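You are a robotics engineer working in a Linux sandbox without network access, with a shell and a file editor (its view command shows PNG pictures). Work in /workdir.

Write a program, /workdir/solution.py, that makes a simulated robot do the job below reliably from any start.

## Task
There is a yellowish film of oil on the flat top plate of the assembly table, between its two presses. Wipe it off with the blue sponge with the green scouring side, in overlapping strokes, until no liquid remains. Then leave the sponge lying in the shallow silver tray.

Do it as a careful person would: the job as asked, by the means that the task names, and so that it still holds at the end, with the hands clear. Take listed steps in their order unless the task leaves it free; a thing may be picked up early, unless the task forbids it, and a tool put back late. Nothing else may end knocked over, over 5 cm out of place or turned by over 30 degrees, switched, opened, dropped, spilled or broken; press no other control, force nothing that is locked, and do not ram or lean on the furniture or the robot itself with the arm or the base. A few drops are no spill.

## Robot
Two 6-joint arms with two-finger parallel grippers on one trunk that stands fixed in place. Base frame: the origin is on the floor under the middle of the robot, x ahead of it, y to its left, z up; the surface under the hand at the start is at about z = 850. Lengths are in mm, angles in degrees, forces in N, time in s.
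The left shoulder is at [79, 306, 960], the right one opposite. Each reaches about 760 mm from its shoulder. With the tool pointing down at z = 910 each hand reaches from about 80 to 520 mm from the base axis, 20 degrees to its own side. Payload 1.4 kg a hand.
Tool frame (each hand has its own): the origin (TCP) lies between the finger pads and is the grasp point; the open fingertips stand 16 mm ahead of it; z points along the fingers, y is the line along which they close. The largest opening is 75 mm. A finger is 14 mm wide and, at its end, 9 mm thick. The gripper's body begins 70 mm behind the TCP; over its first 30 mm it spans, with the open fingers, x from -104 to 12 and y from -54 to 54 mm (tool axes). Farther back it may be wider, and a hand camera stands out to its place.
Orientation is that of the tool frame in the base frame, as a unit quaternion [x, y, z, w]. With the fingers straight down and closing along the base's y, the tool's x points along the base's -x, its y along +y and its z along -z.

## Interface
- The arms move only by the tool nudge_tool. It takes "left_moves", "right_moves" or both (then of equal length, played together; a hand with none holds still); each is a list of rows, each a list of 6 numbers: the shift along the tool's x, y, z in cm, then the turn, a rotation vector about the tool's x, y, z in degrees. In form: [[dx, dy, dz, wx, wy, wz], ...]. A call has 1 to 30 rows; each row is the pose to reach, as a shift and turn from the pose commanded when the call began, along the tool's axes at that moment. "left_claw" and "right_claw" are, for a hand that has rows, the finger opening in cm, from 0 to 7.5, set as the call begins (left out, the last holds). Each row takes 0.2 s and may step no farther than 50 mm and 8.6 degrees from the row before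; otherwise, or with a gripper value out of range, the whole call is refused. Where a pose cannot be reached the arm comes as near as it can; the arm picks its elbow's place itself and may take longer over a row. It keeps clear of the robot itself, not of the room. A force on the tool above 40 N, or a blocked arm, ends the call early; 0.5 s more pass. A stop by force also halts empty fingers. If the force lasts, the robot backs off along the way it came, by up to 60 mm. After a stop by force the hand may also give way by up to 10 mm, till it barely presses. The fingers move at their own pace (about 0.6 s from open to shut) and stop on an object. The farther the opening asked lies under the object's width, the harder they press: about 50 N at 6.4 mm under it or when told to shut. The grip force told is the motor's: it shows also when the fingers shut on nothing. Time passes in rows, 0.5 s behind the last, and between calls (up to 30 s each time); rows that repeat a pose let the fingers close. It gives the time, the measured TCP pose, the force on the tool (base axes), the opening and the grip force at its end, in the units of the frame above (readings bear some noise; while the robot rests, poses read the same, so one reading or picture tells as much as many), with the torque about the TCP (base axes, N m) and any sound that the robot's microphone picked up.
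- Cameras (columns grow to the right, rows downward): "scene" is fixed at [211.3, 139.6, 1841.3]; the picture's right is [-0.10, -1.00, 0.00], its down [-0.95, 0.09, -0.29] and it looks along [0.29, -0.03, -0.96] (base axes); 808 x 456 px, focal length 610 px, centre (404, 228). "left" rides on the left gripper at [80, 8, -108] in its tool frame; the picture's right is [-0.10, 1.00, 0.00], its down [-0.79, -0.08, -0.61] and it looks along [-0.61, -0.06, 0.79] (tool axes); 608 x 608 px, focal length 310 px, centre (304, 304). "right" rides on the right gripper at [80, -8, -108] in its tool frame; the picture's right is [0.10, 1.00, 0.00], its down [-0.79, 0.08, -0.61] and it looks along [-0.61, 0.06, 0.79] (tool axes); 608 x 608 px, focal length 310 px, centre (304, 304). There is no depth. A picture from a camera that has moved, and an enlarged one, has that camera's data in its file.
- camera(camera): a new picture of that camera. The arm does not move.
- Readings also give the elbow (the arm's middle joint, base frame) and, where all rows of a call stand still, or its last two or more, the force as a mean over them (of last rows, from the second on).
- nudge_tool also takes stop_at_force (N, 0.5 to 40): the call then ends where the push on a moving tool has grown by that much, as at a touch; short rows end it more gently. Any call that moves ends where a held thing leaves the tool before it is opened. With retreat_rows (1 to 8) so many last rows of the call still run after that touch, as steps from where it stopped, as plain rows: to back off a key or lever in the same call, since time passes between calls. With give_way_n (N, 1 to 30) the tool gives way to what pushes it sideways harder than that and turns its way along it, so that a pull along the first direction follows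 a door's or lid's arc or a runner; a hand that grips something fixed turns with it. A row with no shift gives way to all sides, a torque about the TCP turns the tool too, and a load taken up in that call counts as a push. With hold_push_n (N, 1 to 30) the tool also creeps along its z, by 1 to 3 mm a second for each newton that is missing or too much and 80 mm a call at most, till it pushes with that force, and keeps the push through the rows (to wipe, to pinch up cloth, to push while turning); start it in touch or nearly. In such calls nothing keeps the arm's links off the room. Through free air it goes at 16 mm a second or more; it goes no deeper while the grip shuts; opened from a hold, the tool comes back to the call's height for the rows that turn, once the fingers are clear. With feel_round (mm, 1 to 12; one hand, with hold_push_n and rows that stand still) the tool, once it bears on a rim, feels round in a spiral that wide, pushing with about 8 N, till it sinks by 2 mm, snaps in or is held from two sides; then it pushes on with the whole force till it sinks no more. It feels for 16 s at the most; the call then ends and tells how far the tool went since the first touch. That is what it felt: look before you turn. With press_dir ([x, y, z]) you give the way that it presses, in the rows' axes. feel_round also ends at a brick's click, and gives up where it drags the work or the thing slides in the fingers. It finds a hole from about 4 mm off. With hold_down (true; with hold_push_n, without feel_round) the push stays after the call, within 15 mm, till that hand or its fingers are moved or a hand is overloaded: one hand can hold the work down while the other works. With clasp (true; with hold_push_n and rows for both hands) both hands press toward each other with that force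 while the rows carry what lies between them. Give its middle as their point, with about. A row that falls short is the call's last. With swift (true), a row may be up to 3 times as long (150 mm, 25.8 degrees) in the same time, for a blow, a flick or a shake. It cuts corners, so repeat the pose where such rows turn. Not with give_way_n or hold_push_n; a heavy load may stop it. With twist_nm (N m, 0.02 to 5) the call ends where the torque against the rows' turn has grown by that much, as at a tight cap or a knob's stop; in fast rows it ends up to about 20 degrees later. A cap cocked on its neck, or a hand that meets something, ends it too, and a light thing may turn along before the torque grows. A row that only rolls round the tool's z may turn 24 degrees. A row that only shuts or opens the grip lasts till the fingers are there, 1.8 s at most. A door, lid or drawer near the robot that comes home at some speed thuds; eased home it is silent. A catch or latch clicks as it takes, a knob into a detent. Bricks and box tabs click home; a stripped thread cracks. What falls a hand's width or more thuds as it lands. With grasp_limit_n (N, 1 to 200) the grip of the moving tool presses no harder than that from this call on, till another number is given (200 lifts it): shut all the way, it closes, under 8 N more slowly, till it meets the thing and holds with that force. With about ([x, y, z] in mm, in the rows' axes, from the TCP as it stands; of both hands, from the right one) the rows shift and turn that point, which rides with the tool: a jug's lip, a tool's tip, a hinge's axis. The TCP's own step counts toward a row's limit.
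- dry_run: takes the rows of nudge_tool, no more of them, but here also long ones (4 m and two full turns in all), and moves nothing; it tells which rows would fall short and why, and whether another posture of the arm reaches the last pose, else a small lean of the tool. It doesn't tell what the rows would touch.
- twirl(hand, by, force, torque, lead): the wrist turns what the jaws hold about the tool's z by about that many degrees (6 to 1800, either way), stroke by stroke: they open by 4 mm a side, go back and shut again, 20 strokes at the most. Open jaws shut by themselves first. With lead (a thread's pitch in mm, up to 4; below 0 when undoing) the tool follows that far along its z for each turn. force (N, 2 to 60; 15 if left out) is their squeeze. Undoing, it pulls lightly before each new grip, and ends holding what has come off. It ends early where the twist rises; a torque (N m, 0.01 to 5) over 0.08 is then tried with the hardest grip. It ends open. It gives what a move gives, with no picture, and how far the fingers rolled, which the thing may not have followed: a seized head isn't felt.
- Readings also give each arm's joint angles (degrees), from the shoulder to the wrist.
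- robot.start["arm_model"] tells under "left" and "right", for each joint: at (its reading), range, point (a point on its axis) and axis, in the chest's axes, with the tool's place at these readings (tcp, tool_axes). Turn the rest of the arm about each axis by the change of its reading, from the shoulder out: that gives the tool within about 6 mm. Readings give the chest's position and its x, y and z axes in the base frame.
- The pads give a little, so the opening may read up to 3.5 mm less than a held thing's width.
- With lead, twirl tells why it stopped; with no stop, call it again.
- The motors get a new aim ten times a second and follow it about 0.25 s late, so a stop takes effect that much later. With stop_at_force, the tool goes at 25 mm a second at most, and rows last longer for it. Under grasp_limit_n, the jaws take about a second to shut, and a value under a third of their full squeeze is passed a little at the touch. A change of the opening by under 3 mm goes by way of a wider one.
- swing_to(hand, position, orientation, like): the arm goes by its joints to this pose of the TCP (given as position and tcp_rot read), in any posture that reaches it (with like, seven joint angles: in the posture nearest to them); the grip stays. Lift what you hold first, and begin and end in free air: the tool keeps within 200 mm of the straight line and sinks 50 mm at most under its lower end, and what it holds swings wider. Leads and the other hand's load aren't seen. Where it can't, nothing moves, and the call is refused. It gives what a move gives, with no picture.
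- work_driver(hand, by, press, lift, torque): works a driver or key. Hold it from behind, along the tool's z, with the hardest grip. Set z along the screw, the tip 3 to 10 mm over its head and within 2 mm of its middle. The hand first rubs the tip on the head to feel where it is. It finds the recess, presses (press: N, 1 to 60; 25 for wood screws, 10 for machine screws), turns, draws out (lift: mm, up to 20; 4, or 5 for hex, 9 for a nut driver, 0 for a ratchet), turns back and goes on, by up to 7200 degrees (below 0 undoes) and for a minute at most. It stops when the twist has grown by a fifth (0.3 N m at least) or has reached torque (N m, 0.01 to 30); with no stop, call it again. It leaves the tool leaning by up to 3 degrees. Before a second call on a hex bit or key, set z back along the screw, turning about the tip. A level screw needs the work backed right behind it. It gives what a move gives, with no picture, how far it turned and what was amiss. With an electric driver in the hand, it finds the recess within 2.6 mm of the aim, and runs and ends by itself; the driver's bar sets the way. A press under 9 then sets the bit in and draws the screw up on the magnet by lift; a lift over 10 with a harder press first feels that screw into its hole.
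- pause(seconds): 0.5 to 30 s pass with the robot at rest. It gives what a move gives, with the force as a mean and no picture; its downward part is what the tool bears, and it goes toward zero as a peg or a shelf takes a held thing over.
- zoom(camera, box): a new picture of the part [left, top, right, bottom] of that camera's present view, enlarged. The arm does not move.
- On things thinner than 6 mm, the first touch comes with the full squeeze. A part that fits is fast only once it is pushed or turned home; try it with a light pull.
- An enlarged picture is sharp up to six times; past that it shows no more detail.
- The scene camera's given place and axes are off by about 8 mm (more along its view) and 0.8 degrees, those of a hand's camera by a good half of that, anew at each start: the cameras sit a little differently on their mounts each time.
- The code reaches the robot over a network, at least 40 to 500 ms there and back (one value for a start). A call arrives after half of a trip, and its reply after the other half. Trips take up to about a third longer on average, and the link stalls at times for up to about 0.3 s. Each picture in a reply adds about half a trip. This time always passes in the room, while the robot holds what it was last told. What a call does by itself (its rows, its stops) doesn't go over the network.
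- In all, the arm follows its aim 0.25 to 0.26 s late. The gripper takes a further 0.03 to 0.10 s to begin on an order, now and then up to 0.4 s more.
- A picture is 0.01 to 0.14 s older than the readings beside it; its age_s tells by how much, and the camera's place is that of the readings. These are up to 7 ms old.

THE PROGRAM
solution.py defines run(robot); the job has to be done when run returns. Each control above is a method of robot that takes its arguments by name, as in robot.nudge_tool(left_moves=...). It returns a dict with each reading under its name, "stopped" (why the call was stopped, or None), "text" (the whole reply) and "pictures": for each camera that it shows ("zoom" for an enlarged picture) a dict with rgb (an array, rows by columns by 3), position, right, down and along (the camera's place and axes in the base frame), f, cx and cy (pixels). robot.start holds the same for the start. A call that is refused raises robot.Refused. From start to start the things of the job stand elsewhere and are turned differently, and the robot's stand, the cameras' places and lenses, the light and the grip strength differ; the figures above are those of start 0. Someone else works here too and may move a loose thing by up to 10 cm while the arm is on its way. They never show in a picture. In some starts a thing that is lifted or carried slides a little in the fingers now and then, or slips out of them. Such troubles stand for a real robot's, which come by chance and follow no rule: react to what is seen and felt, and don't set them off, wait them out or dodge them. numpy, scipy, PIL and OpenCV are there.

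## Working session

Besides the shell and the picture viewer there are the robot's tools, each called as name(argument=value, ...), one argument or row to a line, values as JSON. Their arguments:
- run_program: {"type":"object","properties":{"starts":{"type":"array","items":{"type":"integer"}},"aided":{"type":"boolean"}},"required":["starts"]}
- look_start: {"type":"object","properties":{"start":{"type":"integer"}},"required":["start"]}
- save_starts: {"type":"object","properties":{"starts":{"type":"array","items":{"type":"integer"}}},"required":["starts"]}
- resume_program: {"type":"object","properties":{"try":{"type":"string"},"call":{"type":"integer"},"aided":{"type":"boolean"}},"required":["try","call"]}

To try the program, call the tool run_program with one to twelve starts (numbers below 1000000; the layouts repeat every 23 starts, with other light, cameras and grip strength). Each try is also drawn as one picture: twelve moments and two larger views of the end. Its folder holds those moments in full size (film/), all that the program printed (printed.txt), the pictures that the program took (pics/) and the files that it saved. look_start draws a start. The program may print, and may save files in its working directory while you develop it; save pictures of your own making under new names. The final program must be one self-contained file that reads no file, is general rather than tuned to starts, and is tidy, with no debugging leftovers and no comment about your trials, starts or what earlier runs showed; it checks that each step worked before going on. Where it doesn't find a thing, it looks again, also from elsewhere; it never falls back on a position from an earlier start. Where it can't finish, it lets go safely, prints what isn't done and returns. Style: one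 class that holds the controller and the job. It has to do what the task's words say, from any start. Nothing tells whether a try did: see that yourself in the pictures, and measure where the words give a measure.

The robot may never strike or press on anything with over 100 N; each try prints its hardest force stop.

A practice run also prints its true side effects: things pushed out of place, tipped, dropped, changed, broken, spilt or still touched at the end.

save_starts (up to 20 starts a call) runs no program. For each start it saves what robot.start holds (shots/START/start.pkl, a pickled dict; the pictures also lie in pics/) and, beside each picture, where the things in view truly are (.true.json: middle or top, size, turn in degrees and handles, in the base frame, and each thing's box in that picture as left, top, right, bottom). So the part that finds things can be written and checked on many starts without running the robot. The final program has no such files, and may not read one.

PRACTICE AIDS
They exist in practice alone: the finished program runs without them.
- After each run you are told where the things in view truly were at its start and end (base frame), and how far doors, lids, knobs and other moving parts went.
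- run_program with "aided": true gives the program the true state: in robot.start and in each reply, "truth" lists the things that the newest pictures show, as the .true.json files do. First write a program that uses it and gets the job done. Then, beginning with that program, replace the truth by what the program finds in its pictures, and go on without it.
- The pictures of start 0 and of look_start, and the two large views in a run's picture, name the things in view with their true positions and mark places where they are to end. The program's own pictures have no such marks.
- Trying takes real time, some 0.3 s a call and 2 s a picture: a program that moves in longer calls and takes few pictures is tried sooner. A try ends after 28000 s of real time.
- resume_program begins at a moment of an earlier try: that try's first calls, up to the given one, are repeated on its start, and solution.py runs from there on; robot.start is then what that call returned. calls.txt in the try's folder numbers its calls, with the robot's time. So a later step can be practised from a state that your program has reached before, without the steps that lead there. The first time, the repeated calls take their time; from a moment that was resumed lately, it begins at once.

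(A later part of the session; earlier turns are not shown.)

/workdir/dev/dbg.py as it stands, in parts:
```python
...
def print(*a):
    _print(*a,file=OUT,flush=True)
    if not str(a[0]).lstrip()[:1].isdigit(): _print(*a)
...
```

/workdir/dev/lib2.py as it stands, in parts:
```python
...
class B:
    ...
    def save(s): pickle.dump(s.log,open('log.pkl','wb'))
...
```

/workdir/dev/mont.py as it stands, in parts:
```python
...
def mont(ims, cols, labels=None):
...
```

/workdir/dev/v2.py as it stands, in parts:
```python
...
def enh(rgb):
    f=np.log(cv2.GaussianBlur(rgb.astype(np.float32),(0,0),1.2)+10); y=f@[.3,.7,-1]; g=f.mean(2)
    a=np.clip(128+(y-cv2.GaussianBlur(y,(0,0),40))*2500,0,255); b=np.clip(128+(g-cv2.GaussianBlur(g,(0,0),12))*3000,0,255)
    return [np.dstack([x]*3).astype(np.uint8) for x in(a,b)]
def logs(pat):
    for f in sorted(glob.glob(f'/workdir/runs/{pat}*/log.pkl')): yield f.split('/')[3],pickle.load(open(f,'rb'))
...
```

```bash
cd /workdir/dev; cat v2.py; cat mont.py; cat edit.py; python3 v2.py 025; ls ../runs/025_start107
```

```text
import sys,glob,pickle; from main import *; from mont import mont
def enh(rgb):
    f=np.log(cv2.GaussianBlur(rgb.astype(np.float32),(0,0),1.2)+10); y=f@[.3,.7,-1]; g=f.mean(2)
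    a=np.clip(128+(y-cv2.GaussianBlur(y,(0,0),40))*2500,0,255); b=np.clip(128+(g-cv2.GaussianBlur(g,(0,0),12))*3000,0,255)
    return [np.dstack([x]*3).astype(np.uint8) for x in(a,b)]
def logs(pat):
    for f in sorted(glob.glob(f'/workdir/runs/{pat}*/log.pkl')): yield f.split('/')[3],pickle.load(open(f,'rb'))
if __name__=='__main__':
    ims=[];lab=[]
    for pat in sys.argv[1:]:
      for name,log in logs(pat):
        for tag,c,st,p,t in log:
            if tag=='oil_left':
                cells=grid(st['oil'].mean(0),110,.75); v=top_view(p,p['rgb'],cells,850)[::-1,::-1].astype(np.uint8)
                ims+=[v.copy()]+enh(v); lab+=[name,'','']
    mont(ims,6,lab).save('a.png')
import sys, pickle, numpy as np
from PIL import Image, ImageDraw
def mont(ims, cols, labels=None):
    h=max(i.shape[0] for i in ims); w=max(i.shape[1] for i in ims)
    rows=(len(ims)+cols-1)//cols
    M=Image.new('RGB',(w*cols,h*rows))
    d=ImageDraw.Draw(M)
    for k,i in enumerate(ims):
        M.paste(Image.fromarray(i),((k%cols)*w,(k//cols)*h))
        if labels: d.text(((k%cols)*w+4,(k//cols)*h+4),str(labels[k]),fill=(255,0,0))
    return M
if __name__=='__main__':
    cam=sys.argv[1]; out=sys.argv[2]; ss=[int(a) for a in sys.argv[3:]]
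    ims=[pickle.load(open(f'shots/{s}/start.pkl','rb'))['pictures'][cam]['rgb'] for s in ss]
    mont(ims,2 if cam=='scene' else 3,ss).save(out)
A,B,C,D=['/workdir/dev/parts/'+n for n in('a_head.py','b_geo.py','c_vis.py','d_cls.py')]
def sub(path, old, new):
    s=open(path).read(); assert s.count(old)==1,(path,s.count(old),old); open(path,'w').write(s.replace(old,new))
def block(path, first, after, new):
    s=open(path).read(); a=s.index(first); b=s.index(after,a+1); open(path,'w').write(s[:a]+new+s[b:])
calls.txt
dbg.txt
film
film.png
log.pkl
pics
printed.txt
solution.py
```

View /workdir/dev/a.png

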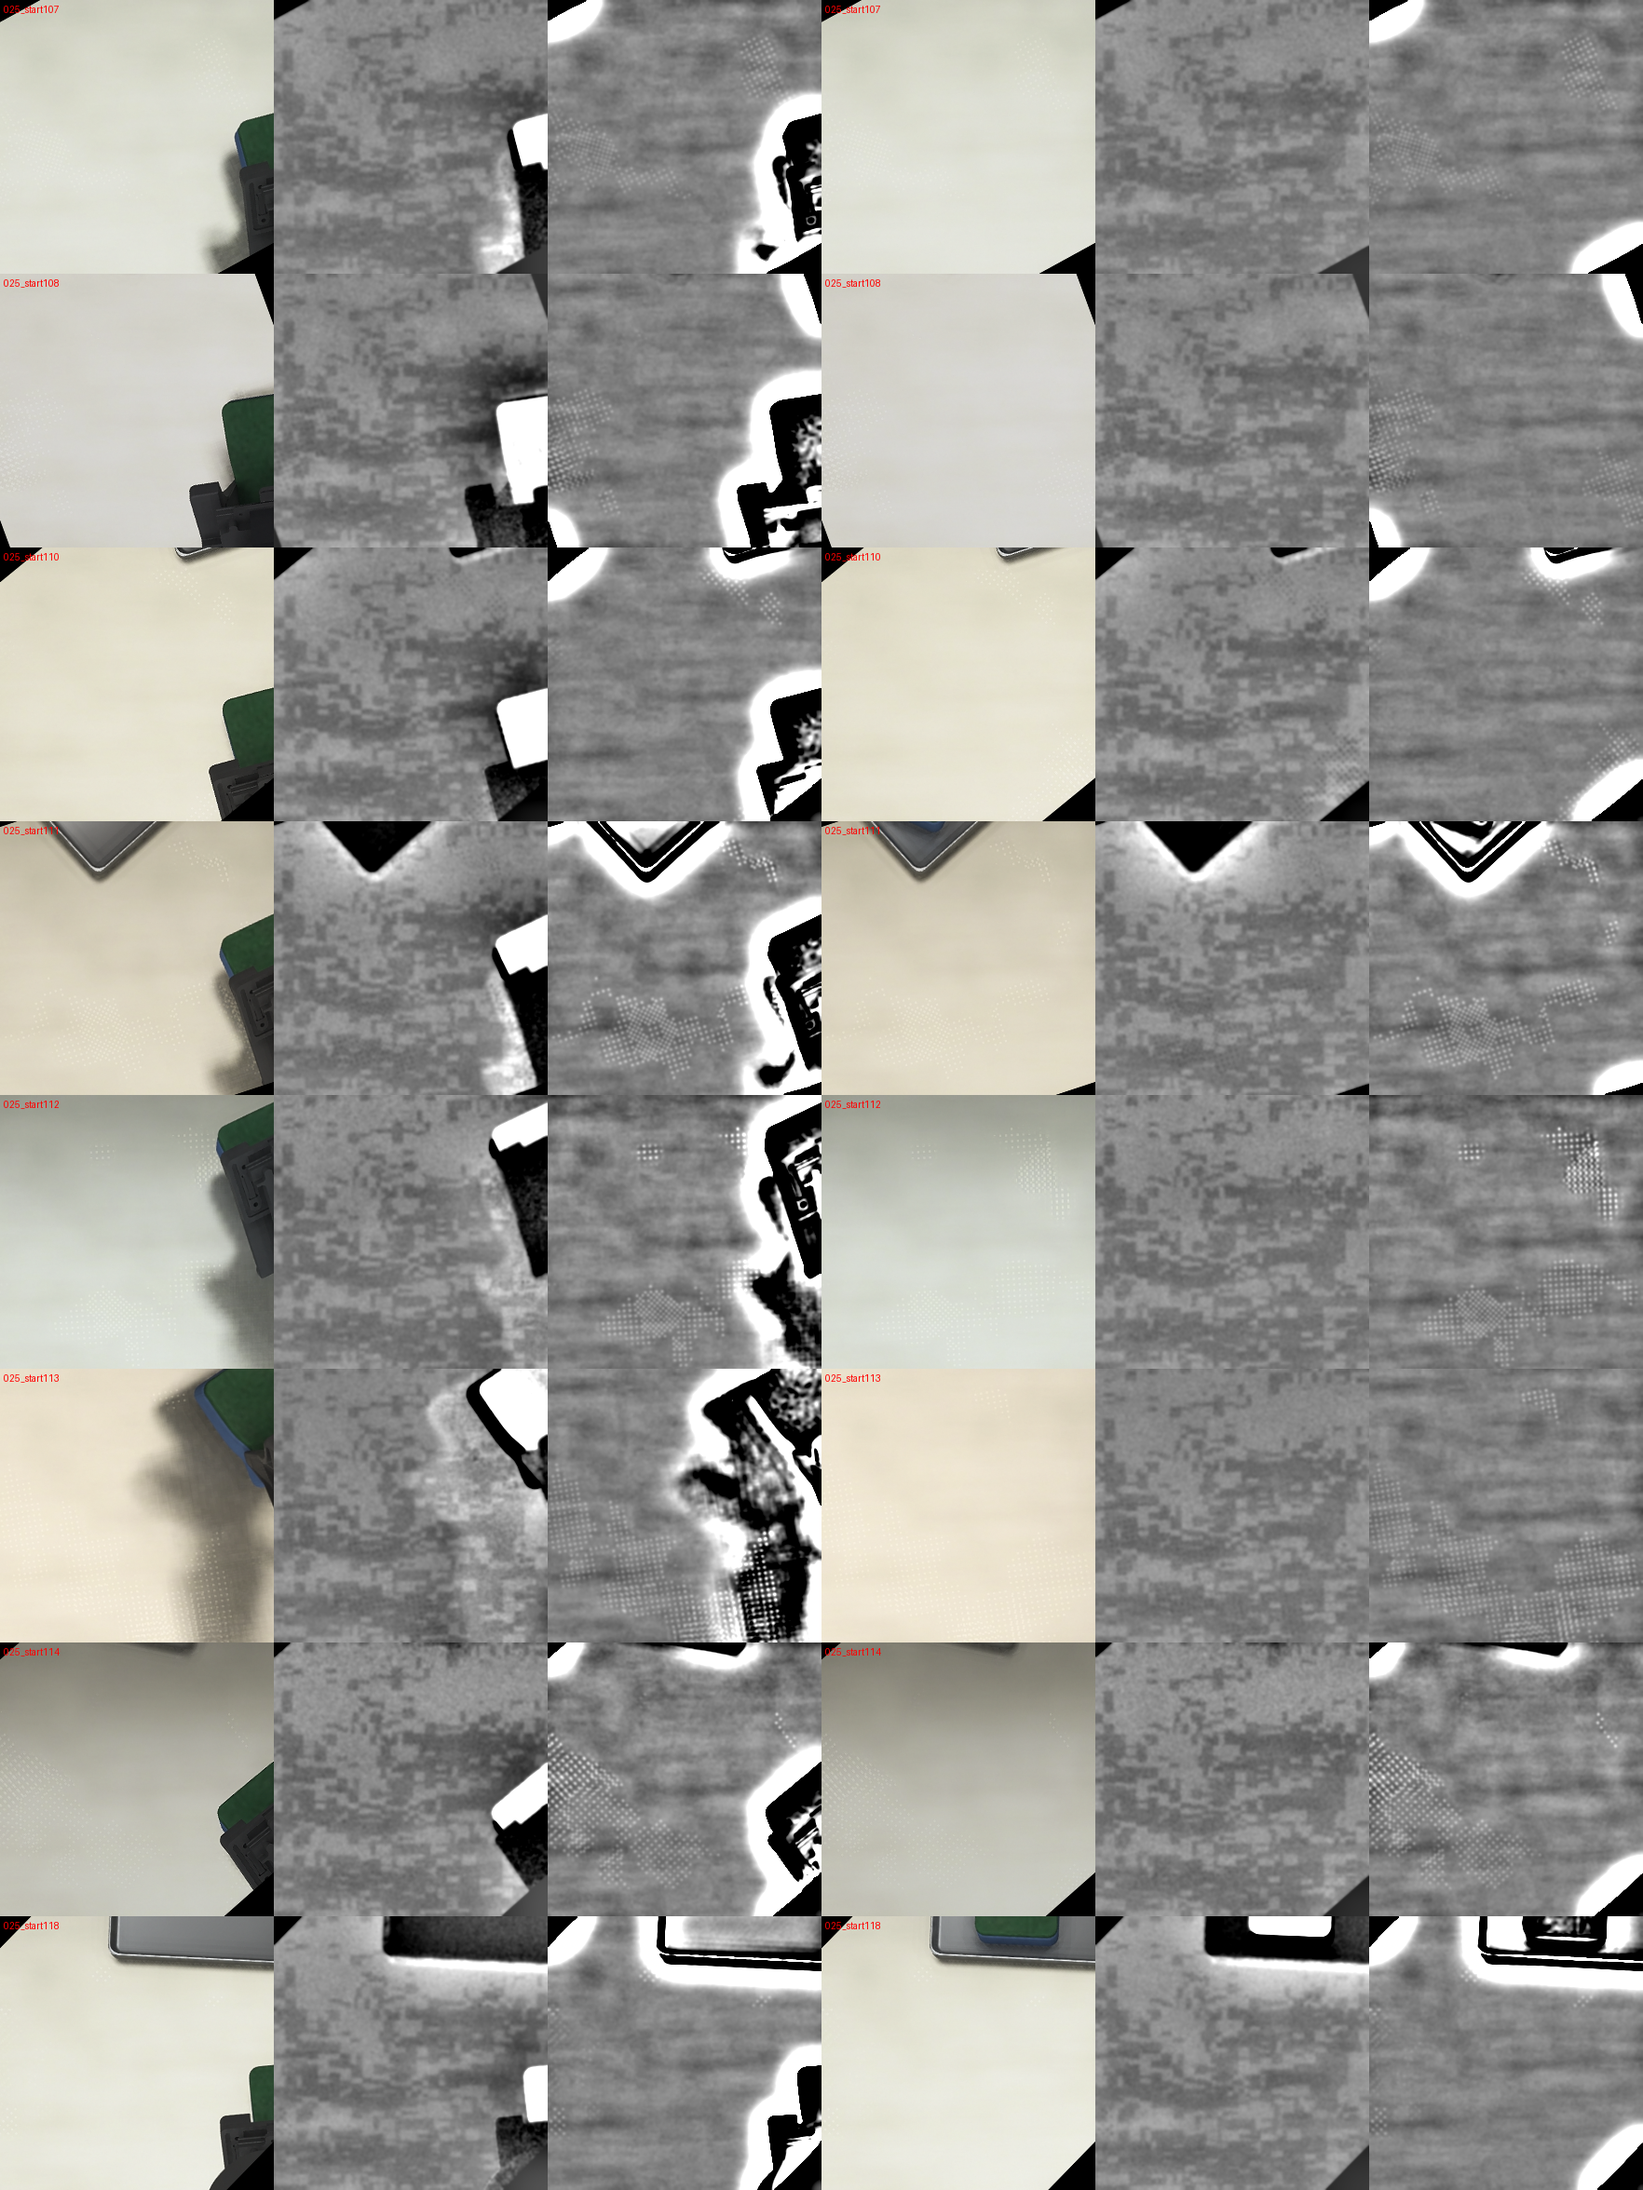

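```bash
cd /workdir/dev; cat ../runs/025_start113/dbg.txt | grep -v send | cut -c1-200 | head -90; python3 - <<'E'
from v2 import *
for name,log in logs('025_start113'):
    for i,(tag,c,st,p,t) in enumerate(log): print(i,tag,c,round(st['time'],1),p['rgb'].shape,round(p['f']))
E
```

```text
  0.0 locate_table   [ 368.  -104.5    0.9] 26
 21.7   follow r err [ 2.  -1.1  0.2 -0.1 -0.3  0.9] press  F [2.0, -0.8, 1.9] true None
 21.7  travel r want [ 210.  -380.   977.4   11.     0.    19.3] err [ 2.  -1.1  0.2 -0.1 -0.3  0.9] room 75
 22.6 park r 
 22.6 locate_tray   [ 778.  -179.9  121.5] true None
 22.6 locate_sponge   [482.   54.7  44. ] true None margin -282.5 truemargin nan
 22.6  oil_in   [(3644, array([490.5, -94.9]))]
 22.6 locate_oil   3644 mm2 (array([ 456. , -135.4]), array([516. , -59.4]))
 22.6 plan_place r [ 716.  -134.   882.5   31.6   -6.4   51.7] price 9.1
 22.6 plan_place l [ 689.6 -110.7  896.8  -52.2   22.    59. ] price 1886.7
 43.9    follow r err [ 0.3 -0.2 -1.1 -0.1  0.2 -0.6] press  F [-5.2, -2.6, -1.0] true None
 43.9   travel r want [458.    6.1 952.8  75.3   0.   44. ] err [ 0.3 -0.2 -1.1 -0.1  0.2 -0.6] room 58
 43.9   sight r err [-16.8  20.8   3.1] [ 0.8  0.2 -0.9] true None
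 55.3     follow r err [ 0.2  0.2 -1.4  0.3 -0.3  0. ] press  F [-0.3, 0.9, 0.8] true None
 55.3    travel r want [ 215.2 -380.   942.6   15.1    0.     4.7] err [ 0.2  0.2 -1.4  0.3 -0.3  0. ] room 74
 56.2   park r 
 56.2   locate_sponge   [482.   54.7  44. ] true None margin -282.5 truemargin nan
 56.2   accept   off [-0.2  0.1  0.   0.5  0.4 -1.3] shift [ 15.8 -16.2   0. ] resid (array([-0.,  0.,  0.]), array([-0.1, -0.2, -0.3]))
 56.2  register r 
 70.9   follow r err [-2.  -1.4 -0.8 -0.3  0.3 -0.3] press  F [-4.1, -2.3, -0.6] true None
 70.9  travel r want [470.5  -5.9 928.   84.3   0.   50.8] err [-2.  -1.4 -0.8 -0.3  0.3 -0.3] room 69
 70.9  sight r err [-0.1  1.4 -0.1] [-0.  -0.5 -0.6] true None
 70.9  accept   off [-0.2  0.1  0.   0.7  0.1 -1.3] shift [ 17.6 -18.1   0. ] resid (array([-0. ,  0.1, -0. ]), array([ 0.1, -0.3, -0.4]))
 73.4   follow r err [ 2.3  1.3  2.1 -0.2 -0.1  0. ] press  F [4.0, 1.4, 1.0] true None
 77.9  go r want [474.5  33.9 908.   84.3   0.   50.8] err [-1.2 -0.7 -1.3 -0.1  0.4 -0.3] room 33
 79.9  follow r err [ 2.   2.1  4.7 -0.  -0.7  0.2] press  F [-1.5, 0.0, 2.4] true None
 81.6  follow r err [ 2.5  0.4  0.8  0.4 -0.9  0.4] press (0, 3.0) F [-2.2, -1.2, 4.7] true None
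 84.3  follow r err [ 2.7  2.6  2.5  0.5 -1.1  0.6] press (3.0, 3.0) F [4.6, 2.7, 1.5] true None
 86.0  follow r err [ 2.4  3.   5.1  0.3 -0.9  1.1] press (3.0, 0) F [2.9, 1.0, -1.5] true None
 88.2   follow r err [-0.9  0.6 -1.   0.3 -0.4  0.3] press  F [-0.7, 1.3, -2.6] true None
 88.2  let_go r 
 88.2 drag   
 98.5   follow r err [ 1.3 -0.  -2.9  0.5  0.2  0.3] press  F [-0.1, 1.7, -2.0] true None
 98.5  travel r want [ 233.8 -379.   988.    17.7    0.    24. ] err [ 1.3 -0.  -2.9  0.5  0.2  0.3] room 76
 99.4 park r 
 99.4 locate_tray   [ 778.  -179.9  121.5] true None
 99.4 locate_sponge   [457.   31.7  44. ] true None margin -276.0 truemargin nan
 99.4 plan_place r [ 718.2 -136.4  882.2   31.5   -6.9   50.1] price 7.7
 99.4 plan_place l [ 689.4 -110.9  889.9  -51.7   22.    59. ] price 648.5
114.1   follow r err [ 0.9  1.   2.8 -0.4  0.1  0.8] press  F [-2.8, -3.7, -0.4] true None
114.1  travel r want [428.2   4.  928.   44.    0.   44. ] err [ 0.9  1.   2.8 -0.4  0.1  0.8] room 47
114.1  sight r err [ 0.3 -2.5  2.6] [-0.4 -0.1 -0.4] true None
114.1  accept   off [-0.3  0.3  0.2  0.4 -0.4 -1.4] shift [ 17.7 -16.1   0. ] resid (array([ 0. , -0.2,  0.3]), array([-0.3,  0.2, -0.2]))
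116.2   follow r err [-3.1 -1.2 -3.4  0.1  0.1 -0.8] press  F [-0.7, -1.9, 1.1] true None
120.5  go r want [435.4  10.9 906.   44.    0.   44. ] err [-0.1  0.4 -0.3  0.1 -0.1  0. ] room 39
120.5  sight r err [-0.3 -0.2  0.8] [-0.3  0.1 -0.2] true None
120.5  accept   off [-0.3  0.4  0.2  0.4 -0.5 -1.4] shift [ 17.9 -16.3   0. ] resid (array([-0. , -0.2,  0.3]), array([-0.3,  0.2, -0.1]))
123.2   follow r err [-0.2  0.2  1.3  0.1  0.1  0. ] press  F [0.0, 0.6, 1.7] true None
123.2  go r want [438.3  13.7 873.   44.    0.   44. ] err [-0.2  0.2  1.3  0.1  0.1  0. ] room 39
125.5 pick r 
127.9  follow r err [ 0.7  0.5  0.7 -0.1  0.   0.3] press  F [0.6, -0.4, -3.4] true None
127.9 go r want [434.8  10.8 911.2  44.1   0.3  44.2] err [ 0.7  0.5  0.7 -0.1  0.   0.3] room 35
127.9 check_grip r off [-1.1 -0.1 -3.5] rot [-0.4  0.3 -0.2] grip 54.5/3.9 believed [453.5  28.6 901.7  43.7   0.6   0.3] true None
133.9   follow r err [-1.5  0.6 -1.9 -0.2 -0.1 -0.3] press  F [-3.8, -0.3, -0.3] true None
133.9  travel r want [ 513.2 -189.6  914.4   40.4   -0.3   44.2] err [-1.5  0.6 -1.9 -0.2 -0.1 -0.3] room 34
136.2  follow r err [-0.3  0.1 -0.8 -0.   0.4 -0.3] press  F [0.6, 0.3, 1.7] true None
138.0  follow r err [-3.  -1.2 -4.9  0.2  0.5 -0.7] press (0, 3.0) F [1.7, 2.1, 0.5] true None
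163.9  follow r err [-6.1  6.7 -2.5  0.9  1.7 -0.6] press (3.0, 3.0) F [-3.4, 1.1, 2.8] true None
165.6  follow r err [1.9 2.  2.7 0.6 0.4 0.3] press (3.0, 0) F [-1.8, 1.0, 0.7] true None
168.1   follow r err [0.4 0.7 1.5 0.2 0.2 0.4] press  F [0.0, 0.9, -2.4] true None
168.1  go r want [ 504.2 -185.3  915.8   41.9    1.8   43.9] err [0.4 0.7 1.5 0.2 0.2 0.4] room 34
168.1  check_grip r off [-0.3 -0.2 -4. ] rot [-0.4 -0.1 -0.7] grip 54.5/3.8 believed [ 523.5 -167.2  906.5   41.8    1.9   -0.5] true None
168.1 stroke r 
171.3   follow r err [1.1 1.5 0.3 0.5 0.2 0. ] press  F [-3.9, 0.5, -0.4] true None
171.3  travel r want [ 531.4 -198.8  914.6   33.9    0.1   44.7] err [1.1 1.5 0.3 0.5 0.2 0. ] room 27
171.3 step_aside r 
171.3  oil_in   [] view 1.00
171.3 oil_left   False
171.3  locate_tray   [ 778.  -179.9  121.5] true None
171.3  plan_place r [ 720.  -139.6  884.4   31.7   -2.7   50.4] price 7.3
183.1   follow r err [-1.6 -4.7  0.5 -0.4  0.4 -0.4] press  F [-7.9, -1.7, -1.4] true None
190.9  travel r want [ 711.9 -141.5  917.8   31.7   -2.7   50.4] err [-3.4 -1.1 -3.1 -0.3  0.4 -0.9] room 31
190.9  check_grip r off [-0.7  0.1 -4. ] rot [ 0.1 -0.2 -1. ] grip 54.5/3.6 believed [ 731.1 -129.2  906.1   31.6   -2.5    4.5] true None
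190.9  tray_moved   False (array([ 775. , -179.9,  123. ]), np.float32(0.3551758))
195.1   follow r err [ 3.8  1.4  7.9  0.4 -0.6  1.1] press  F [-4.4, -1.2, -0.8] true None
196.8  go r want [ 716.  -140.6  901.1   31.7   -2.7   50.4] err [ 1.4  1.   0.8  0.4 -0.3  0.3] room 27
200.1  follow r err [-2.  -0.6 -0.8 -0.1  0.1 -0.1] press  F [-7.9, -2.1, -0.2] true None
205.7   follow r err [-2.9  1.6 -3.   0.1  0.1 -0.5] press  F [1.3, 1.5, -1.4] true None
205.7  let_go r 
205.7 place r 
223.9   follow r err [-2.8  2.  -3.8  0.1  0.4 -0.6] press  F [0.6, 0.5, 0.4] true None
223.9  travel r want [ 233.4 -380.   991.    16.3    0.    27.6] err [-2.8  2.  -3.8  0.1  0.4 -0.6] room 72
224.8 park r 
224.8 locate_tray   [ 777.  -178.9  121.5] true None
224.8 locate_sponge   [ 743.  -121.3   30. ] true None margin 7.7 truemargin nan
224.8  oil_in   [] view 1.00
224.8 oil_left   False
The oil is wiped off.
The sponge lies in the tray.
0 locate_table zoom 0.0 (456, 808, 3) 626
1 views zoom 22.6 (456, 808, 3) 626
2 locate_tray zoom 22.6 (456, 808, 3) 1774
3 views zoom 22.6 (456, 808, 3) 626
4 locate_sponge zoom 22.6 (456, 808, 3) 2915
5 views zoom 22.6 (456, 808, 3) 626
6 sight right 43.9 (608, 608, 3) 310
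7 views zoom 56.2 (456, 808, 3) 626
8 locate_sponge zoom 56.2 (456, 808, 3) 2926
9 sight right 70.9 (608, 608, 3) 310
10 views zoom 99.4 (456, 808, 3) 626
11 locate_tray zoom 99.4 (456, 808, 3) 1774
12 views zoom 99.4 (456, 808, 3) 626
13 locate_sponge zoom 99.4 (456, 808, 3) 2945
14 sight right 114.1 (608, 608, 3) 310
15 sight right 120.5 (608, 608, 3) 310
16 check_grip right 127.9 (608, 608, 3) 310
17 check_grip right 168.1 (608, 608, 3) 310
18 oil_left zoom 171.3 (456, 808, 3) 1985
19 views zoom 171.3 (456, 808, 3) 626
20 locate_tray zoom 171.3 (456, 808, 3) 1774
21 check_grip right 190.9 (608, 608, 3) 310
22 tray_moved zoom 190.9 (456, 808, 3) 626
23 views zoom 224.8 (456, 808, 3) 626
24 locate_tray zoom 224.8 (456, 808, 3) 1782
25 views zoom 224.8 (456, 808, 3) 626
26 locate_sponge zoom 224.8 (456, 808, 3) 3105
27 oil_left zoom 224.8 (456, 808, 3) 1985
```

```bash
cd /workdir/dev; python3 - <<'E'
from v2 import *
for name,log in logs('025_start113'):
    ims=[];lab=[]
    for i in (4,13,27):
        p=log[i][3]; ims+=[p['rgb'],enh(p['rgb'])[1]]; lab+=[i,i]
    for i in (17,):
        p=log[i][3]; ims+=[p['rgb'][:456],enh(p['rgb'])[1][:456]]; lab+=[i,i]
    mont(ims,2,lab).save('a.png')
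E
```

```text
(no output)
```

View /workdir/dev/a.png

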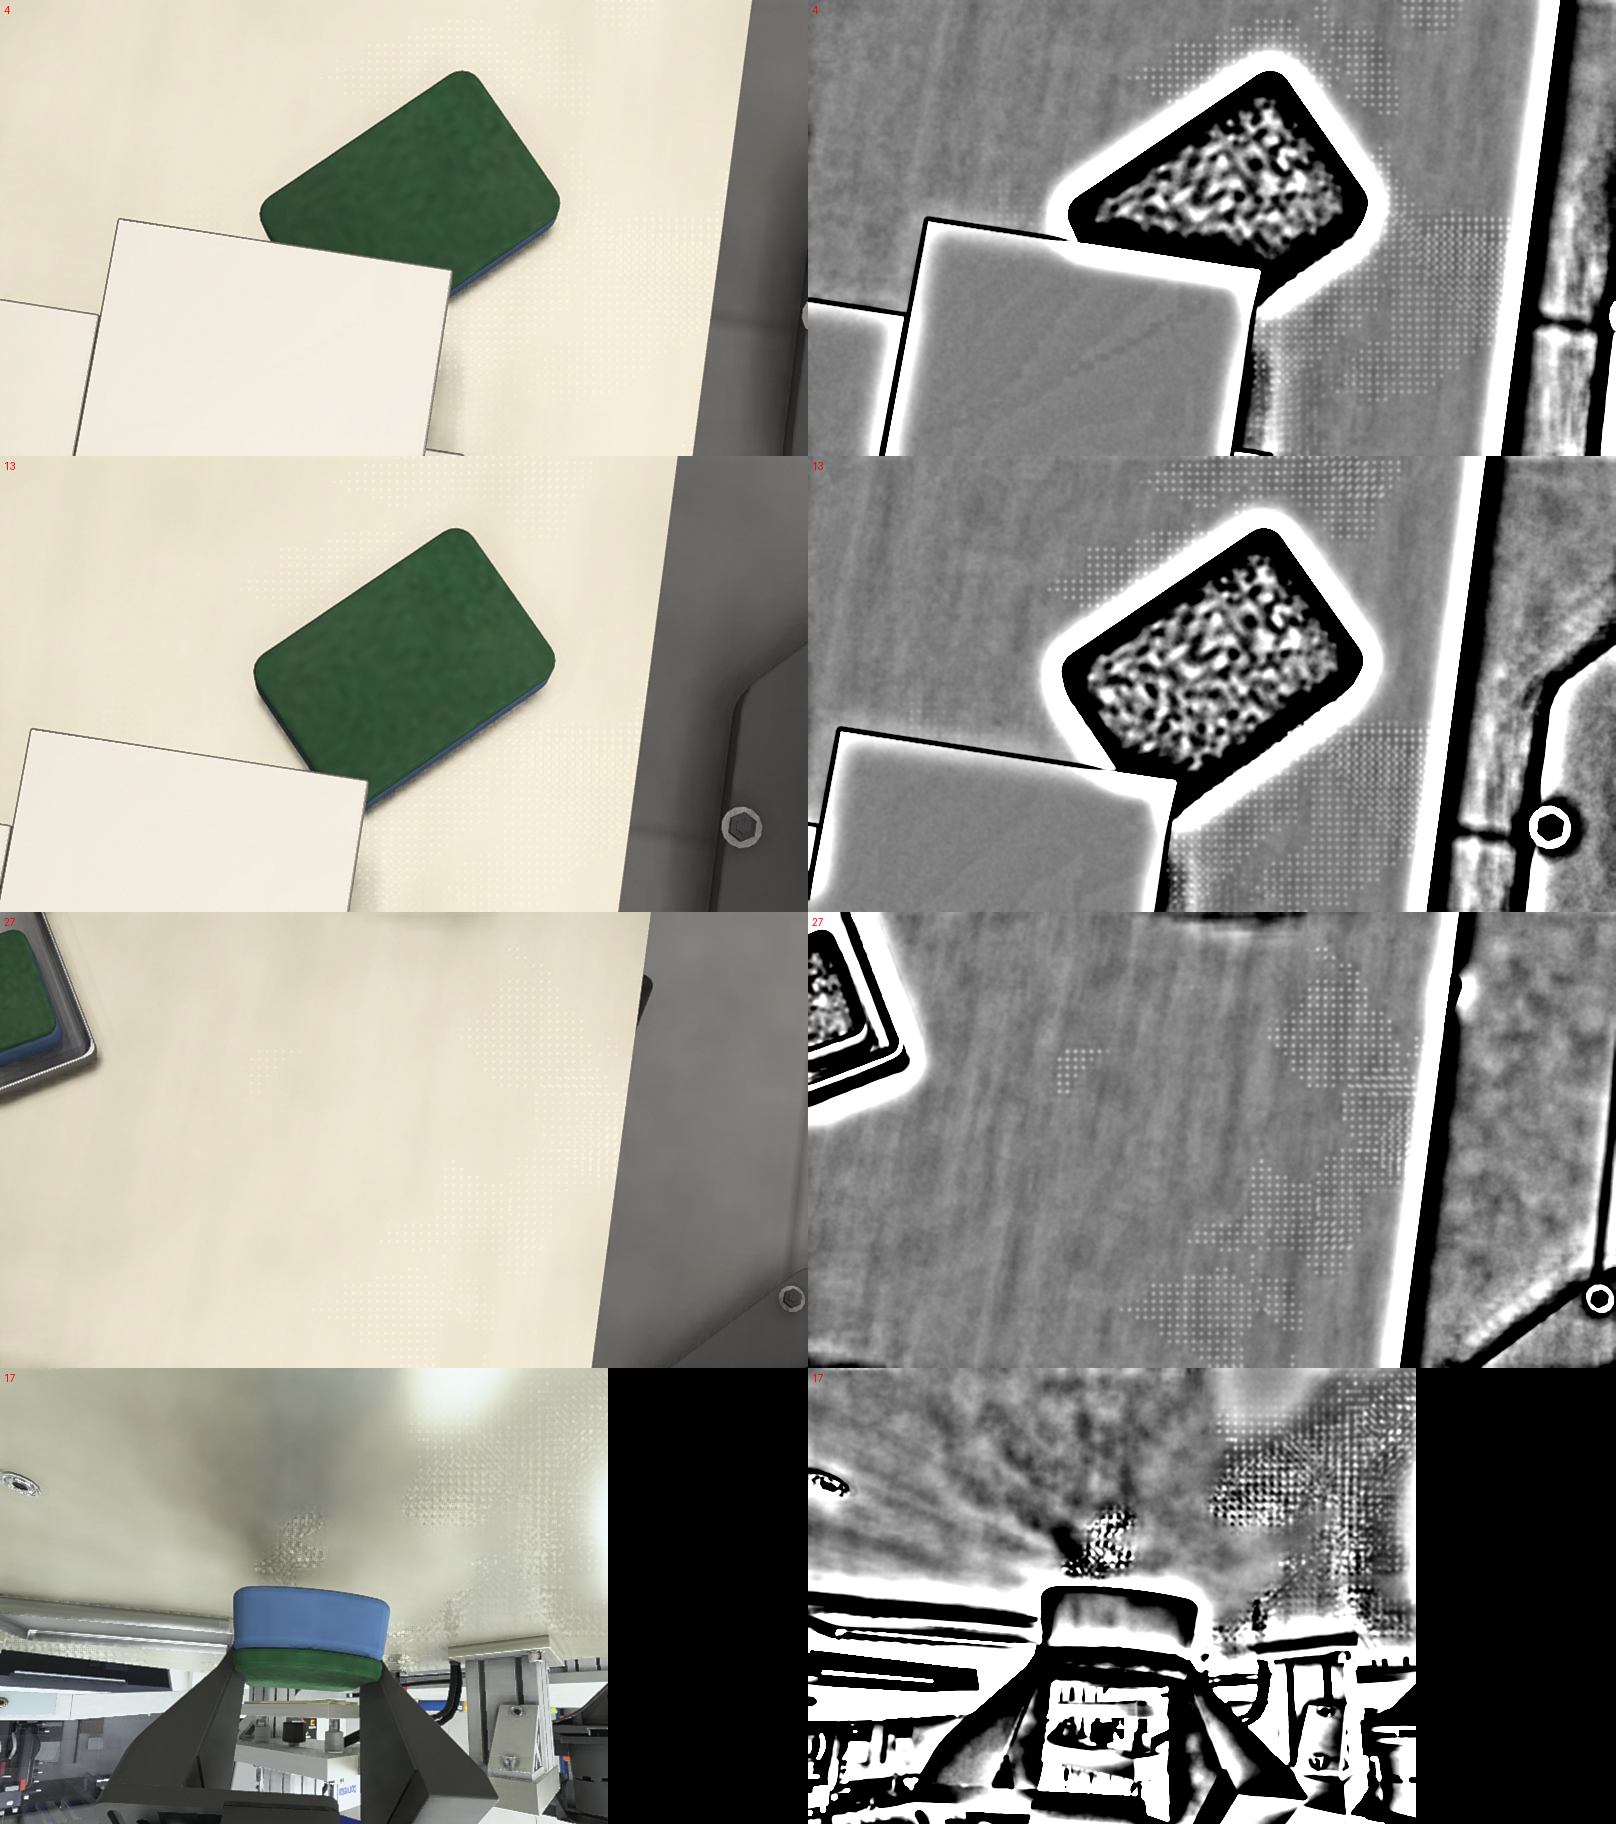

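```bash
cd /workdir/dev; cat ../runs/025_start118/dbg.txt | cut -c1-210 | sed -n 1,130p
```

```text
  0.0 locate_table   [356.    4.8   0.2] -2
  0.0 locate_tray   [601.  -79.2  89.5] true None
  0.0 locate_sponge   [499.  141.7 137. ] true None margin -160.3 truemargin nan
  0.0  oil_in   [(4500, array([477.2,  17.5]))]
  0.0 locate_oil   4500 mm2 (array([438. , -26.5]), array([514. ,  55.5]))
  0.0 plan_place r [575.2 -63.  877.4  -0.5   0.2  43.8] price 5.4
  0.0 plan_place l [596.  -11.1 882.8 -85.5   8.8  49.1] price 2.7
 35.7     send r cmd [ 37.2  49.6  48.   44.7  66.3 -26. ] read [ 37.   48.5  48.9  44.1  66.4 -26.3] ik [ 37.   48.7  48.5  44.5  66.4 -26.3]
 35.7    follow r err [-2.2  0.7  1.5  0.3  0.4  0. ] press  F [-6.0, -3.6, -1.4] true None
 35.7   travel r want [498.7  89.  953.4  71.4   0.   44. ] err [-2.2  0.7  1.5  0.3  0.4  0. ] room 53
 35.7   sight r err [-6.4 16.9 16.1] [ 3.6 -2.3  0.7] true None
 51.0      send r cmd [-26.5 -22.1 122.9  69.1  79.  -45.5] read [-26.4 -22.5 123.8  68.6  79.1 -45.6] ik [-26.4 -22.5 123.7  68.7  79.1 -45.5]
 51.0     follow r err [-0.3 -0.9 -2.6  0.2  0.3 -0.4] press  F [-1.1, 1.7, -1.5] true None
 51.0    travel r want [ 224.7 -380.   972.6   20.     0.    15.2] err [-0.3 -0.9 -2.6  0.2  0.3 -0.4] room 77
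 51.8   park r 
 51.8   locate_sponge   [499.  141.7 137. ] true None margin -160.3 truemargin nan
 51.8   accept   off [-0.1  0.4  0.3  3.   1.6 -0.3] shift [13.3 -1.5  0. ] resid (array([-0.,  0.,  0.]), array([ 0.3, -0.3, -0.2]))
 51.8  register r 
 68.2    send r cmd [ 35.2  51.9  48.8  42.4  49.6 -43.3] read [ 35.   50.6  50.   41.7  50.1 -43.1] ik [ 35.   50.6  49.9  41.7  50.2 -43.1]
 68.2   follow r err [ 0.6 -0.4  6.2 -0.4 -0.7  0.1] press  F [0.4, -1.3, 0.4] true None
 69.2   send r cmd [ 35.2  52.8  48.4  42.4  49.1 -43.3] read [ 35.   51.7  49.3  42.1  49.4 -43.2] ik [ 35.   51.8  49.1  42.2  49.4 -43.3]
 69.2  travel r want [499.8  93.2 928.   90.4   0.   49.3] err [-0.7  1.4  0.2  0.3  0.2  0.2] room 72
 69.2  sight r err [ 1.5 -0.1  0. ] [ 0.2 -0.4 -0.2] true None
 69.2  accept   off [-0.   0.4  0.3  3.1  1.6 -0.1] shift [13.2 -1.5  0. ] resid (array([ 0.1, -0. ,  0. ]), array([ 0.2, -0.2, -0.2]))
 73.3    send r cmd [ 38.5  61.1  37.7  42.3  52.5 -39.4] read [ 38.2  60.6  37.8  42.2  51.9 -39.9] ik [ 38.2  60.9  37.2  42.6  51.9 -39.9]
 73.3   follow r err [ 2.7 -0.3 -2.  -0.2 -0.1 -0.1] press  F [-7.1, -5.1, -0.7] true None
 75.0   send r cmd [ 38.6  59.   40.4  40.5  52.5 -39.4] read [ 38.4  60.1  39.9  40.9  52.3 -39.5] ik [ 38.4  60.1  40.   40.7  52.2 -39.5]
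 76.8   send r cmd [ 38.6  59.   37.7  42.9  51.  -39.4] read [ 38.5  59.2  38.8  42.2  51.5 -39.5] ik [ 38.5  59.   39.2  41.9  51.5 -39.5]
 78.0   send r cmd [ 38.1  61.3  36.9  43.2  51.  -39.4] read [ 38.2  60.   37.7  42.8  51.3 -39.4] ik [ 38.2  60.   37.6  42.8  51.2 -39.4]
 79.7   send r cmd [ 38.1  61.3  39.4  41.1  52.5 -39.4] read [ 38.3  61.1  39.   41.1  52.  -39.4] ik [ 38.3  61.1  39.   41.   52.  -39.3]
 81.5   send r cmd [ 38.1  59.1  37.1  43.5  51.2 -39.4] read [ 38.2  60.   37.   43.6  51.3 -39.5] ik [ 38.1  60.1  36.9  43.7  51.2 -39.5]
 81.5  go r want [499.5 133.2 908.   90.4   0.   49.3] err [-0.2 -1.2  7.2 -0.1  0.5  0.3] room 27
 85.0   send r cmd [ 38.7  58.8  44.1  37.1  52.7 -40. ] read [ 38.5  59.1  43.6  37.4  51.8 -40. ] ik [ 38.5  59.2  43.3  37.6  51.8 -40.1]
 85.0  follow r err [ 0.2  1.4  3.1  0.3 -0.8  0.3] press  F [6.5, 4.1, 1.7] true None
 86.8   send r cmd [ 38.4  61.3  43.2  40.5  52.8 -39.7] read [ 38.4  59.8  42.6  38.6  52.2 -39.8] ik [ 38.4  59.5  43.1  38.2  52.3 -39.7]
 86.8  follow r err [-0.1 -0.8 -0.5 -0.3 -0.1 -0.4] press (0, 3.0) F [2.1, 1.4, 3.7] true None
 95.5   send r cmd [46.1 35.4 91.5  4.9 79.6 -8.6] read [45.6 35.1 90.2  1.3 79.8 -9. ] ik [45.6 35.1 90.1  1.3 79.8 -8.9]
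 95.5  follow r err [ 6.2 -2.6 -0.3 -1.1 -1.4  0.9] press (3.0, 3.0) F [3.7, 2.6, 0.9] true None
 97.1   send r cmd [46.1 35.5 88.9  3.6 78.4 -8.5] read [45.8 34.9 89.2  2.7 79.  -8.9] ik [45.8 35.  89.2  2.7 78.9 -8.9]
 97.1  follow r err [ 2.9  0.6  3.9 -0.2 -0.8  0.7] press (3.0, 0) F [-1.8, -3.5, 0.3] true None
 99.1    send r cmd [45.5 29.7 88.   8.3 78.7 -9.3] read [45.5 30.5 88.8  7.5 78.9 -9.1] ik [45.5 30.5 88.9  7.5 78.9 -9.1]
 99.1   follow r err [-0.1 -1.5 -0.9 -0.2 -0.2  0. ] press  F [0.4, 0.6, -3.2] true None
 99.1  let_go r 
 99.1 drag   
111.5    send r cmd [-28.9 -27.4 123.1  68.9  77.5 -41.9] read [-28.6 -27.4 123.3  68.9  77.7 -41.9] ik [-28.6 -27.5 123.4  68.9  77.8 -41.9]
111.5   follow r err [-0.7  0.6 -0.2  0.4  0.1 -0.4] press  F [-1.5, 2.6, -1.9] true None
111.5  travel r want [ 220.6 -380.   982.4   14.1    0.    16.1] err [-0.7  0.6 -0.2  0.4  0.1 -0.4] room 77
112.3 park r 
112.3 locate_tray   [601.  -79.2  89.5] true None
112.3 locate_sponge   [456.  121.7 105. ] true None margin -140.0 truemargin nan
112.3 plan_place r [574.9 -35.5 877.6  -0.5   0.2  45.3] price 5.7
112.3 plan_place l [596.7 -11.3 880.8 -84.7   5.8  47.1] price 1.9
132.0    send r cmd [ 36.6  56.7  36.1  64.1  47.8 -61.6] read [ 36.3  55.2  38.2  62.5  48.2 -61. ] ik [ 36.3  55.5  37.4  63.   48.2 -61.1]
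132.0   follow r err [ 0.4  0.8  5.1 -0.3 -0.7  0.3] press  F [-6.6, -5.1, -2.1] true None
133.3   send r cmd [ 36.6  57.7  35.1  65.1  47.8 -61.6] read [ 36.3  57.4  35.3  65.2  48.  -61.5] ik [ 36.3  57.5  35.2  65.3  48.  -61.6]
133.3  travel r want [466.4  83.1 928.  105.    0.   44. ] err [-2.3 -0.4 -2.8  0.1  0.9 -0.3] room 21
133.3  sight r err [0.3 0.6 1.2] [-0.5  0.5  0.6] true None
133.3  accept   off [-0.   0.5  0.3  2.6  1.7  0.1] shift [11.3 -3.1  0. ] resid (array([0.1, 0.1, 0.1]), array([-0.4,  0.3,  0.4]))
137.0    send r cmd [ 37.5  57.8  40.9  58.4  49.3 -60.3] read [ 37.2  58.2  39.8  59.3  48.8 -60.5] ik [ 37.3  58.3  39.6  59.4  48.8 -60.5]
137.0   follow r err [ 0.3 -1.5 -8.4 -0.1  0.5 -0.7] press  F [4.9, 2.0, 0.4] true None
138.4   send r cmd [ 37.5  55.9  39.1  58.4  47.7 -60.3] read [ 37.3  56.7  40.1  58.2  48.1 -60.3] ik [ 37.4  56.4  40.5  57.9  48.2 -60.1]
139.6   send r cmd [ 36.7  58.   38.1  60.6  47.7 -60.8] read [ 37.   57.2  38.5  60.6  47.9 -60.6] ik [ 37.   57.3  38.1  60.8  47.9 -60.6]
141.4   send r cmd [ 37.6  58.2  40.7  58.5  49.3 -60.8] read [ 37.3  57.8  41.3  58.1  48.9 -60.6] ik [ 37.3  57.7  41.4  58.   48.8 -60.6]
143.1   send r cmd [ 37.6  56.9  38.1  60.6  47.6 -60.8] read [ 37.4  57.1  39.5  59.8  48.1 -60.7] ik [ 37.4  57.   39.8  59.6  48.  -60.6]
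144.1   send r cmd [ 36.9  58.6  37.7  60.6  49.1 -60.8] read [ 37.1  57.4  39.   60.1  48.9 -60.8] ik [ 37.1  57.5  38.8  60.3  48.8 -60.8]
144.1  go r want [463.8  92.7 906.  105.    0.   44. ] err [ 1.9 -2.4  2.6 -0.1 -0.4 -0.4] room 35
144.1  sight r err [ 2.2 -2.4 -0.5] [-0.4  0.3  0. ] true None
144.1  accept   off [-0.2  0.5  0.3  2.7  1.7 -0.2] shift [8.2 0.3 0. ] resid (array([ 0.4, -0.3,  0. ]), array([-0.3,  0.1,  0. ]))
145.4  send r cmd [ 36.7  59.1  37.5  60.6  47.3 -60.8] read [ 36.9  58.1  38.5  59.9  47.7 -60.6] ik [ 36.9  58.2  38.4  59.9  47.6 -60.6]
146.9  send r cmd [ 36.7  57.9  39.2  61.   49.  -60.8] read [ 36.8  58.4  40.5  60.2  48.5 -60.7] ik [ 36.8  58.5  40.2  60.4  48.5 -60.7]
148.9  send r cmd [ 37.5  57.5  36.6  61.   47.5 -60.8] read [ 37.2  57.5  36.7  61.1  47.9 -60.8] ik [ 37.2  57.6  36.5  61.2  47.8 -60.8]
150.9  send r cmd [ 36.6  59.   39.2  59.   49.  -60.8] read [ 36.8  58.5  40.5  58.2  48.6 -60.7] ik [ 36.8  58.5  40.5  58.1  48.7 -60.7]
152.8  send r cmd [ 37.4  57.5  36.6  61.1  47.3 -60.8] read [ 37.2  57.9  36.2  61.4  47.9 -60.9] ik [ 37.2  58.2  35.7  61.7  48.  -60.9]
Trying anew: the right hand did not get where it was sent.
170.6    send r cmd [-37.6 -30.  121.9  69.1  63.9 -56.2] read [-37.3 -29.9 122.3  68.7  64.1 -55.9] ik [-37.2 -29.9 122.3  68.8  64.1 -55.9]
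170.6   follow r err [ 4.1 -1.2  1.9 -0.3  0.   0.7] press  F [-0.4, 2.7, -2.7] true None
170.6  travel r want [ 227.  -379.2  996.    22.3    0.    27.7] err [ 4.1 -1.2  1.9 -0.3  0.   0.7] room 77
171.4 park r 
171.4 locate_tray   [601.  -79.2  89.5] true None
171.4 locate_sponge   [456.  121.7 105. ] true None margin -140.0 truemargin nan
171.4 plan_place r [575.4 -46.1 877.4  -0.5   0.6  43.9] price 5.4
171.4 plan_place l [596.4 -11.5 882.5 -87.1   8.4  49. ] price 2.5
192.7    send r cmd [ 39.8  32.6  80.5  24.5  64.1 -27. ] read [ 39.5  31.9  81.3  23.7  64.4 -26.8] ik [ 39.5  31.8  81.4  23.6  64.5 -26.8]
192.7   follow r err [ 0.8 -0.9  5.4 -0.1 -0.7  0.6] press  F [-4.5, -2.8, -1.1] true None
193.6   send r cmd [ 39.8  33.5  79.9  25.   64.1 -27. ] read [ 39.6  32.8  80.5  24.4  64.4 -26.8] ik [ 39.6  32.9  80.5  24.4  64.3 -26.8]
193.6  travel r want [445.3  74.3 928.   74.8   0.   44.7] err [ 0.6  0.   0.   0.1 -0.1 -0.1] room 82
193.6  sight r err [-3.4  1.3 -0.4] [-0.  -0.4 -0.5] true None
193.6  accept   off [-0.1  0.6  0.1  2.9  1.6 -0.1] shift [12.4 -2.1  0. ] resid (array([-0.3,  0. , -0.1]), array([-0. , -0.3, -0.4]))
196.2    send r cmd [ 42.9  41.5  71.7  22.1  66.8 -23.7] read [ 42.7  41.   72.   22.2  66.4 -24.1] ik [ 42.7  41.   72.   22.2  66.5 -24.1]
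196.2   follow r err [ 4.5  3.3  3.1  0.  -0.9  1.1] press  F [-5.3, -5.5, -0.8] true None
197.1   send r cmd [ 42.9  41.5  73.   24.   66.8 -23.7] read [ 42.7  41.1  72.4  23.8  66.6 -23.9] ik [ 42.6  41.1  72.3  23.9  66.5 -24. ]
198.1   send r cmd [ 42.9  40.3  73.   23.1  66.8 -23.7] read [ 42.7  41.   72.7  23.4  66.6 -23.9] ik [ 42.6  41.   72.7  23.3  66.5 -23.9]
199.1   send r cmd [ 42.9  40.3  72.   23.1  66.8 -23.7] read [ 42.6  40.9  71.7  23.5  66.7 -23.9] ik [ 42.6  41.   71.5  23.6  66.7 -23.9]
200.0   send r cmd [ 42.9  40.3  72.6  22.8  66.1 -23.7] read [ 42.7  41.   72.   23.1  66.2 -23.9] ik [ 42.7  41.   72.   23.2  66.3 -23.9]
201.0   send r cmd [ 42.9  40.3  72.9  22.8  66.1 -23.7] read [ 42.7  41.   72.4  23.1  66.3 -23.9] ik [ 42.7  41.1  72.2  23.2  66.2 -23.9]
201.0  go r want [455.8 112.9 908.   74.8   0.   44.7] err [ 0.3  0.6 -0.5  0.1  0.1  0.1] room 43
202.9   send r cmd [ 42.9  42.1  75.3  19.8  66.5 -23.7] read [ 42.7  41.5  74.4  20.3  66.3 -23.9] ik [ 42.7  41.5  74.3  20.3  66.3 -23.9]
202.9  follow r err [ 0.5  1.2  3.7  0.  -0.1  0.4] press  F [0.9, 0.9, 2.4] true None
204.5   send r cmd [ 42.9  43.3  76.2  22.   67.1 -23.7] read [ 42.8  41.5  75.2  19.5  66.6 -23.8] ik [ 42.8  41.6  75.1  19.6  66.6 -23.8]
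204.5  follow r err [-0.2  0.5 -0.4 -0.2 -0.2  0.2] press (0, 3.0) F [2.1, 1.4, 4.9] true None
212.6   send r cmd [ 54.7  33.6  90.3  14.7 105.4  18.6] read [ 54.   33.1  89.6  10.8 106.6  18.1] ik [ 54.   33.1  89.6  10.8 106.6  18.1]
212.6  follow r err [ 7.3 -3.4  1.9 -1.  -0.5  1.3] press (3.0, 3.0) F [3.5, 2.6, 2.2] true None
214.3   send r cmd [ 54.7  33.7  89.4  12.3 105.6  18.7] read [ 54.2  33.   89.2  11.  106.5  18.3] ik [ 54.2  33.   89.3  11.  106.7  18.4]
214.3  follow r err [ 6.3 -0.9  4.4 -0.9 -0.2  1.5] press (3.0, 0) F [-2.0, -4.7, 1.0] true None
216.2    send r cmd [ 54.9  28.4  88.2  16.5 107.2  19. ] read [ 54.7  29.3  88.8  15.8 106.8  18.3] ik [ 54.7  29.3  88.7  15.9 106.8  18.3]
216.2   follow r err [-1.5 -2.2 -6.1  0.4 -0.4 -0.6] press  F [0.1, 1.5, -1.9] true None
216.2  let_go r 
216.2 drag   
230.8    send r cmd [-41.2 -36.6 125.9  68.4  65.2 -47.8] read [-40.7 -36.6 126.6  67.9  65.4 -47.4] ik [-40.7 -36.5 126.6  67.9  65.4 -47.5]
230.8   follow r err [-0.8  0.8 -5.9 -0.1  0.8 -0.7] press  F [-0.5, 1.6, -1.5] true None
230.8  travel r want [ 216.1 -380.  1000.    10.9    0.    29.9] err [-0.8  0.8 -5.9 -0.1  0.8 -0.7] room 74
231.6 park r 
231.6 locate_tray   [601.  -79.2  89.5] true None
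231.6 locate_sponge   [426.  113.7  59. ] true None margin -168.2 truemargin nan
231.6 plan_place r [575.  -72.6 877.1  -0.4   0.1  44.1] price 5.3
231.6 plan_place l [596.5 -11.1 880.7 -84.4   5.5  47.4] price 1.9
247.5    send r cmd [47.2 24.1 93.9 14.9 79.9 -9. ] read [46.8 23.7 94.3 14.6 80.1 -8.8] ik [46.9 23.7 94.3 14.6 80.2 -8.7]
247.5   follow r err [ 1.7 -0.4  5.1 -0.2 -0.3  0.5] press  F [-5.7, -6.3, -1.0] true None
248.5   send r cmd [47.2 24.6 95.3 14.9 79.9 -9. ] read [46.9 24.  95.1 14.8 80.  -8.8] ik [46.8 24.1 95.  14.8 80.  -8.8]
249.4   send r cmd [47.2 24.6 94.2 14.  79.9 -9. ] read [46.8 24.1 94.5 14.5 80.  -8.8] ik [46.8 24.2 94.3 14.7 80.  -8.8]
249.4  travel r want [405.4  79.4 928.   59.    0.   44. ] err [ 1.2 -0.8  0.7 -0.  -0.1 -0.1] room 92
249.4  sight r err [-0.7  0.8  1.4] [ 0.   0.6 -0.3] true None
249.4  accept   off [-0.2  0.5  0.2  3.1  1.5 -0.4] shift [13.1 -1.   0. ] resid (array([-0.4,  0.1,  0.2]), array([-0.3,  0.6, -0.1]))
251.4    send r cmd [47.7 27.8 95.2  9.8 80.4 -7.9] read [47.3 27.1 94.9 10.3 80.1 -8.3] ik [47.3 27.1 94.7 10.5 80.1 -8.3]
251.4   follow r err [ 0.4  1.1  3.6  0.2 -0.1  0.5] press  F [1.3, -0.6, 1.8] true None
252.3   send r cmd [47.7 28.1 95.3  9.8 80.6 -7.9] read [47.5 27.5 95.1 10.1 80.1 -8.2] ik [47.5 27.5 95.1 10.  80.1 -8.3]
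253.3   send r cmd [46.9 28.1 94.8 10.6 80.7 -7.9] read [47.  27.4 95.1 10.4 80.2 -8.2] ik [47.  27.4 95.  10.5 80.2 -8.2]
254.2   send r cmd [47.5 28.1 94.6 10.6 80.7 -7.9] read [47.3 27.6 95.  10.4 80.3 -8. ] ik [47.3 27.5 95.  10.3 80.3 -8. ]
255.2   send r cmd [47.5 26.6 94.5 10.6 80.7 -7.9] read [47.3 27.3 94.8 10.7 80.3 -8. ] ik [47.3 27.3 95.  10.5 80.3 -8. ]
255.2  go r want [410.5  88.  906.   59.    0.   44. ] err [-0.  -0.5  0.7 -0.1  0.   0. ] room 69
```

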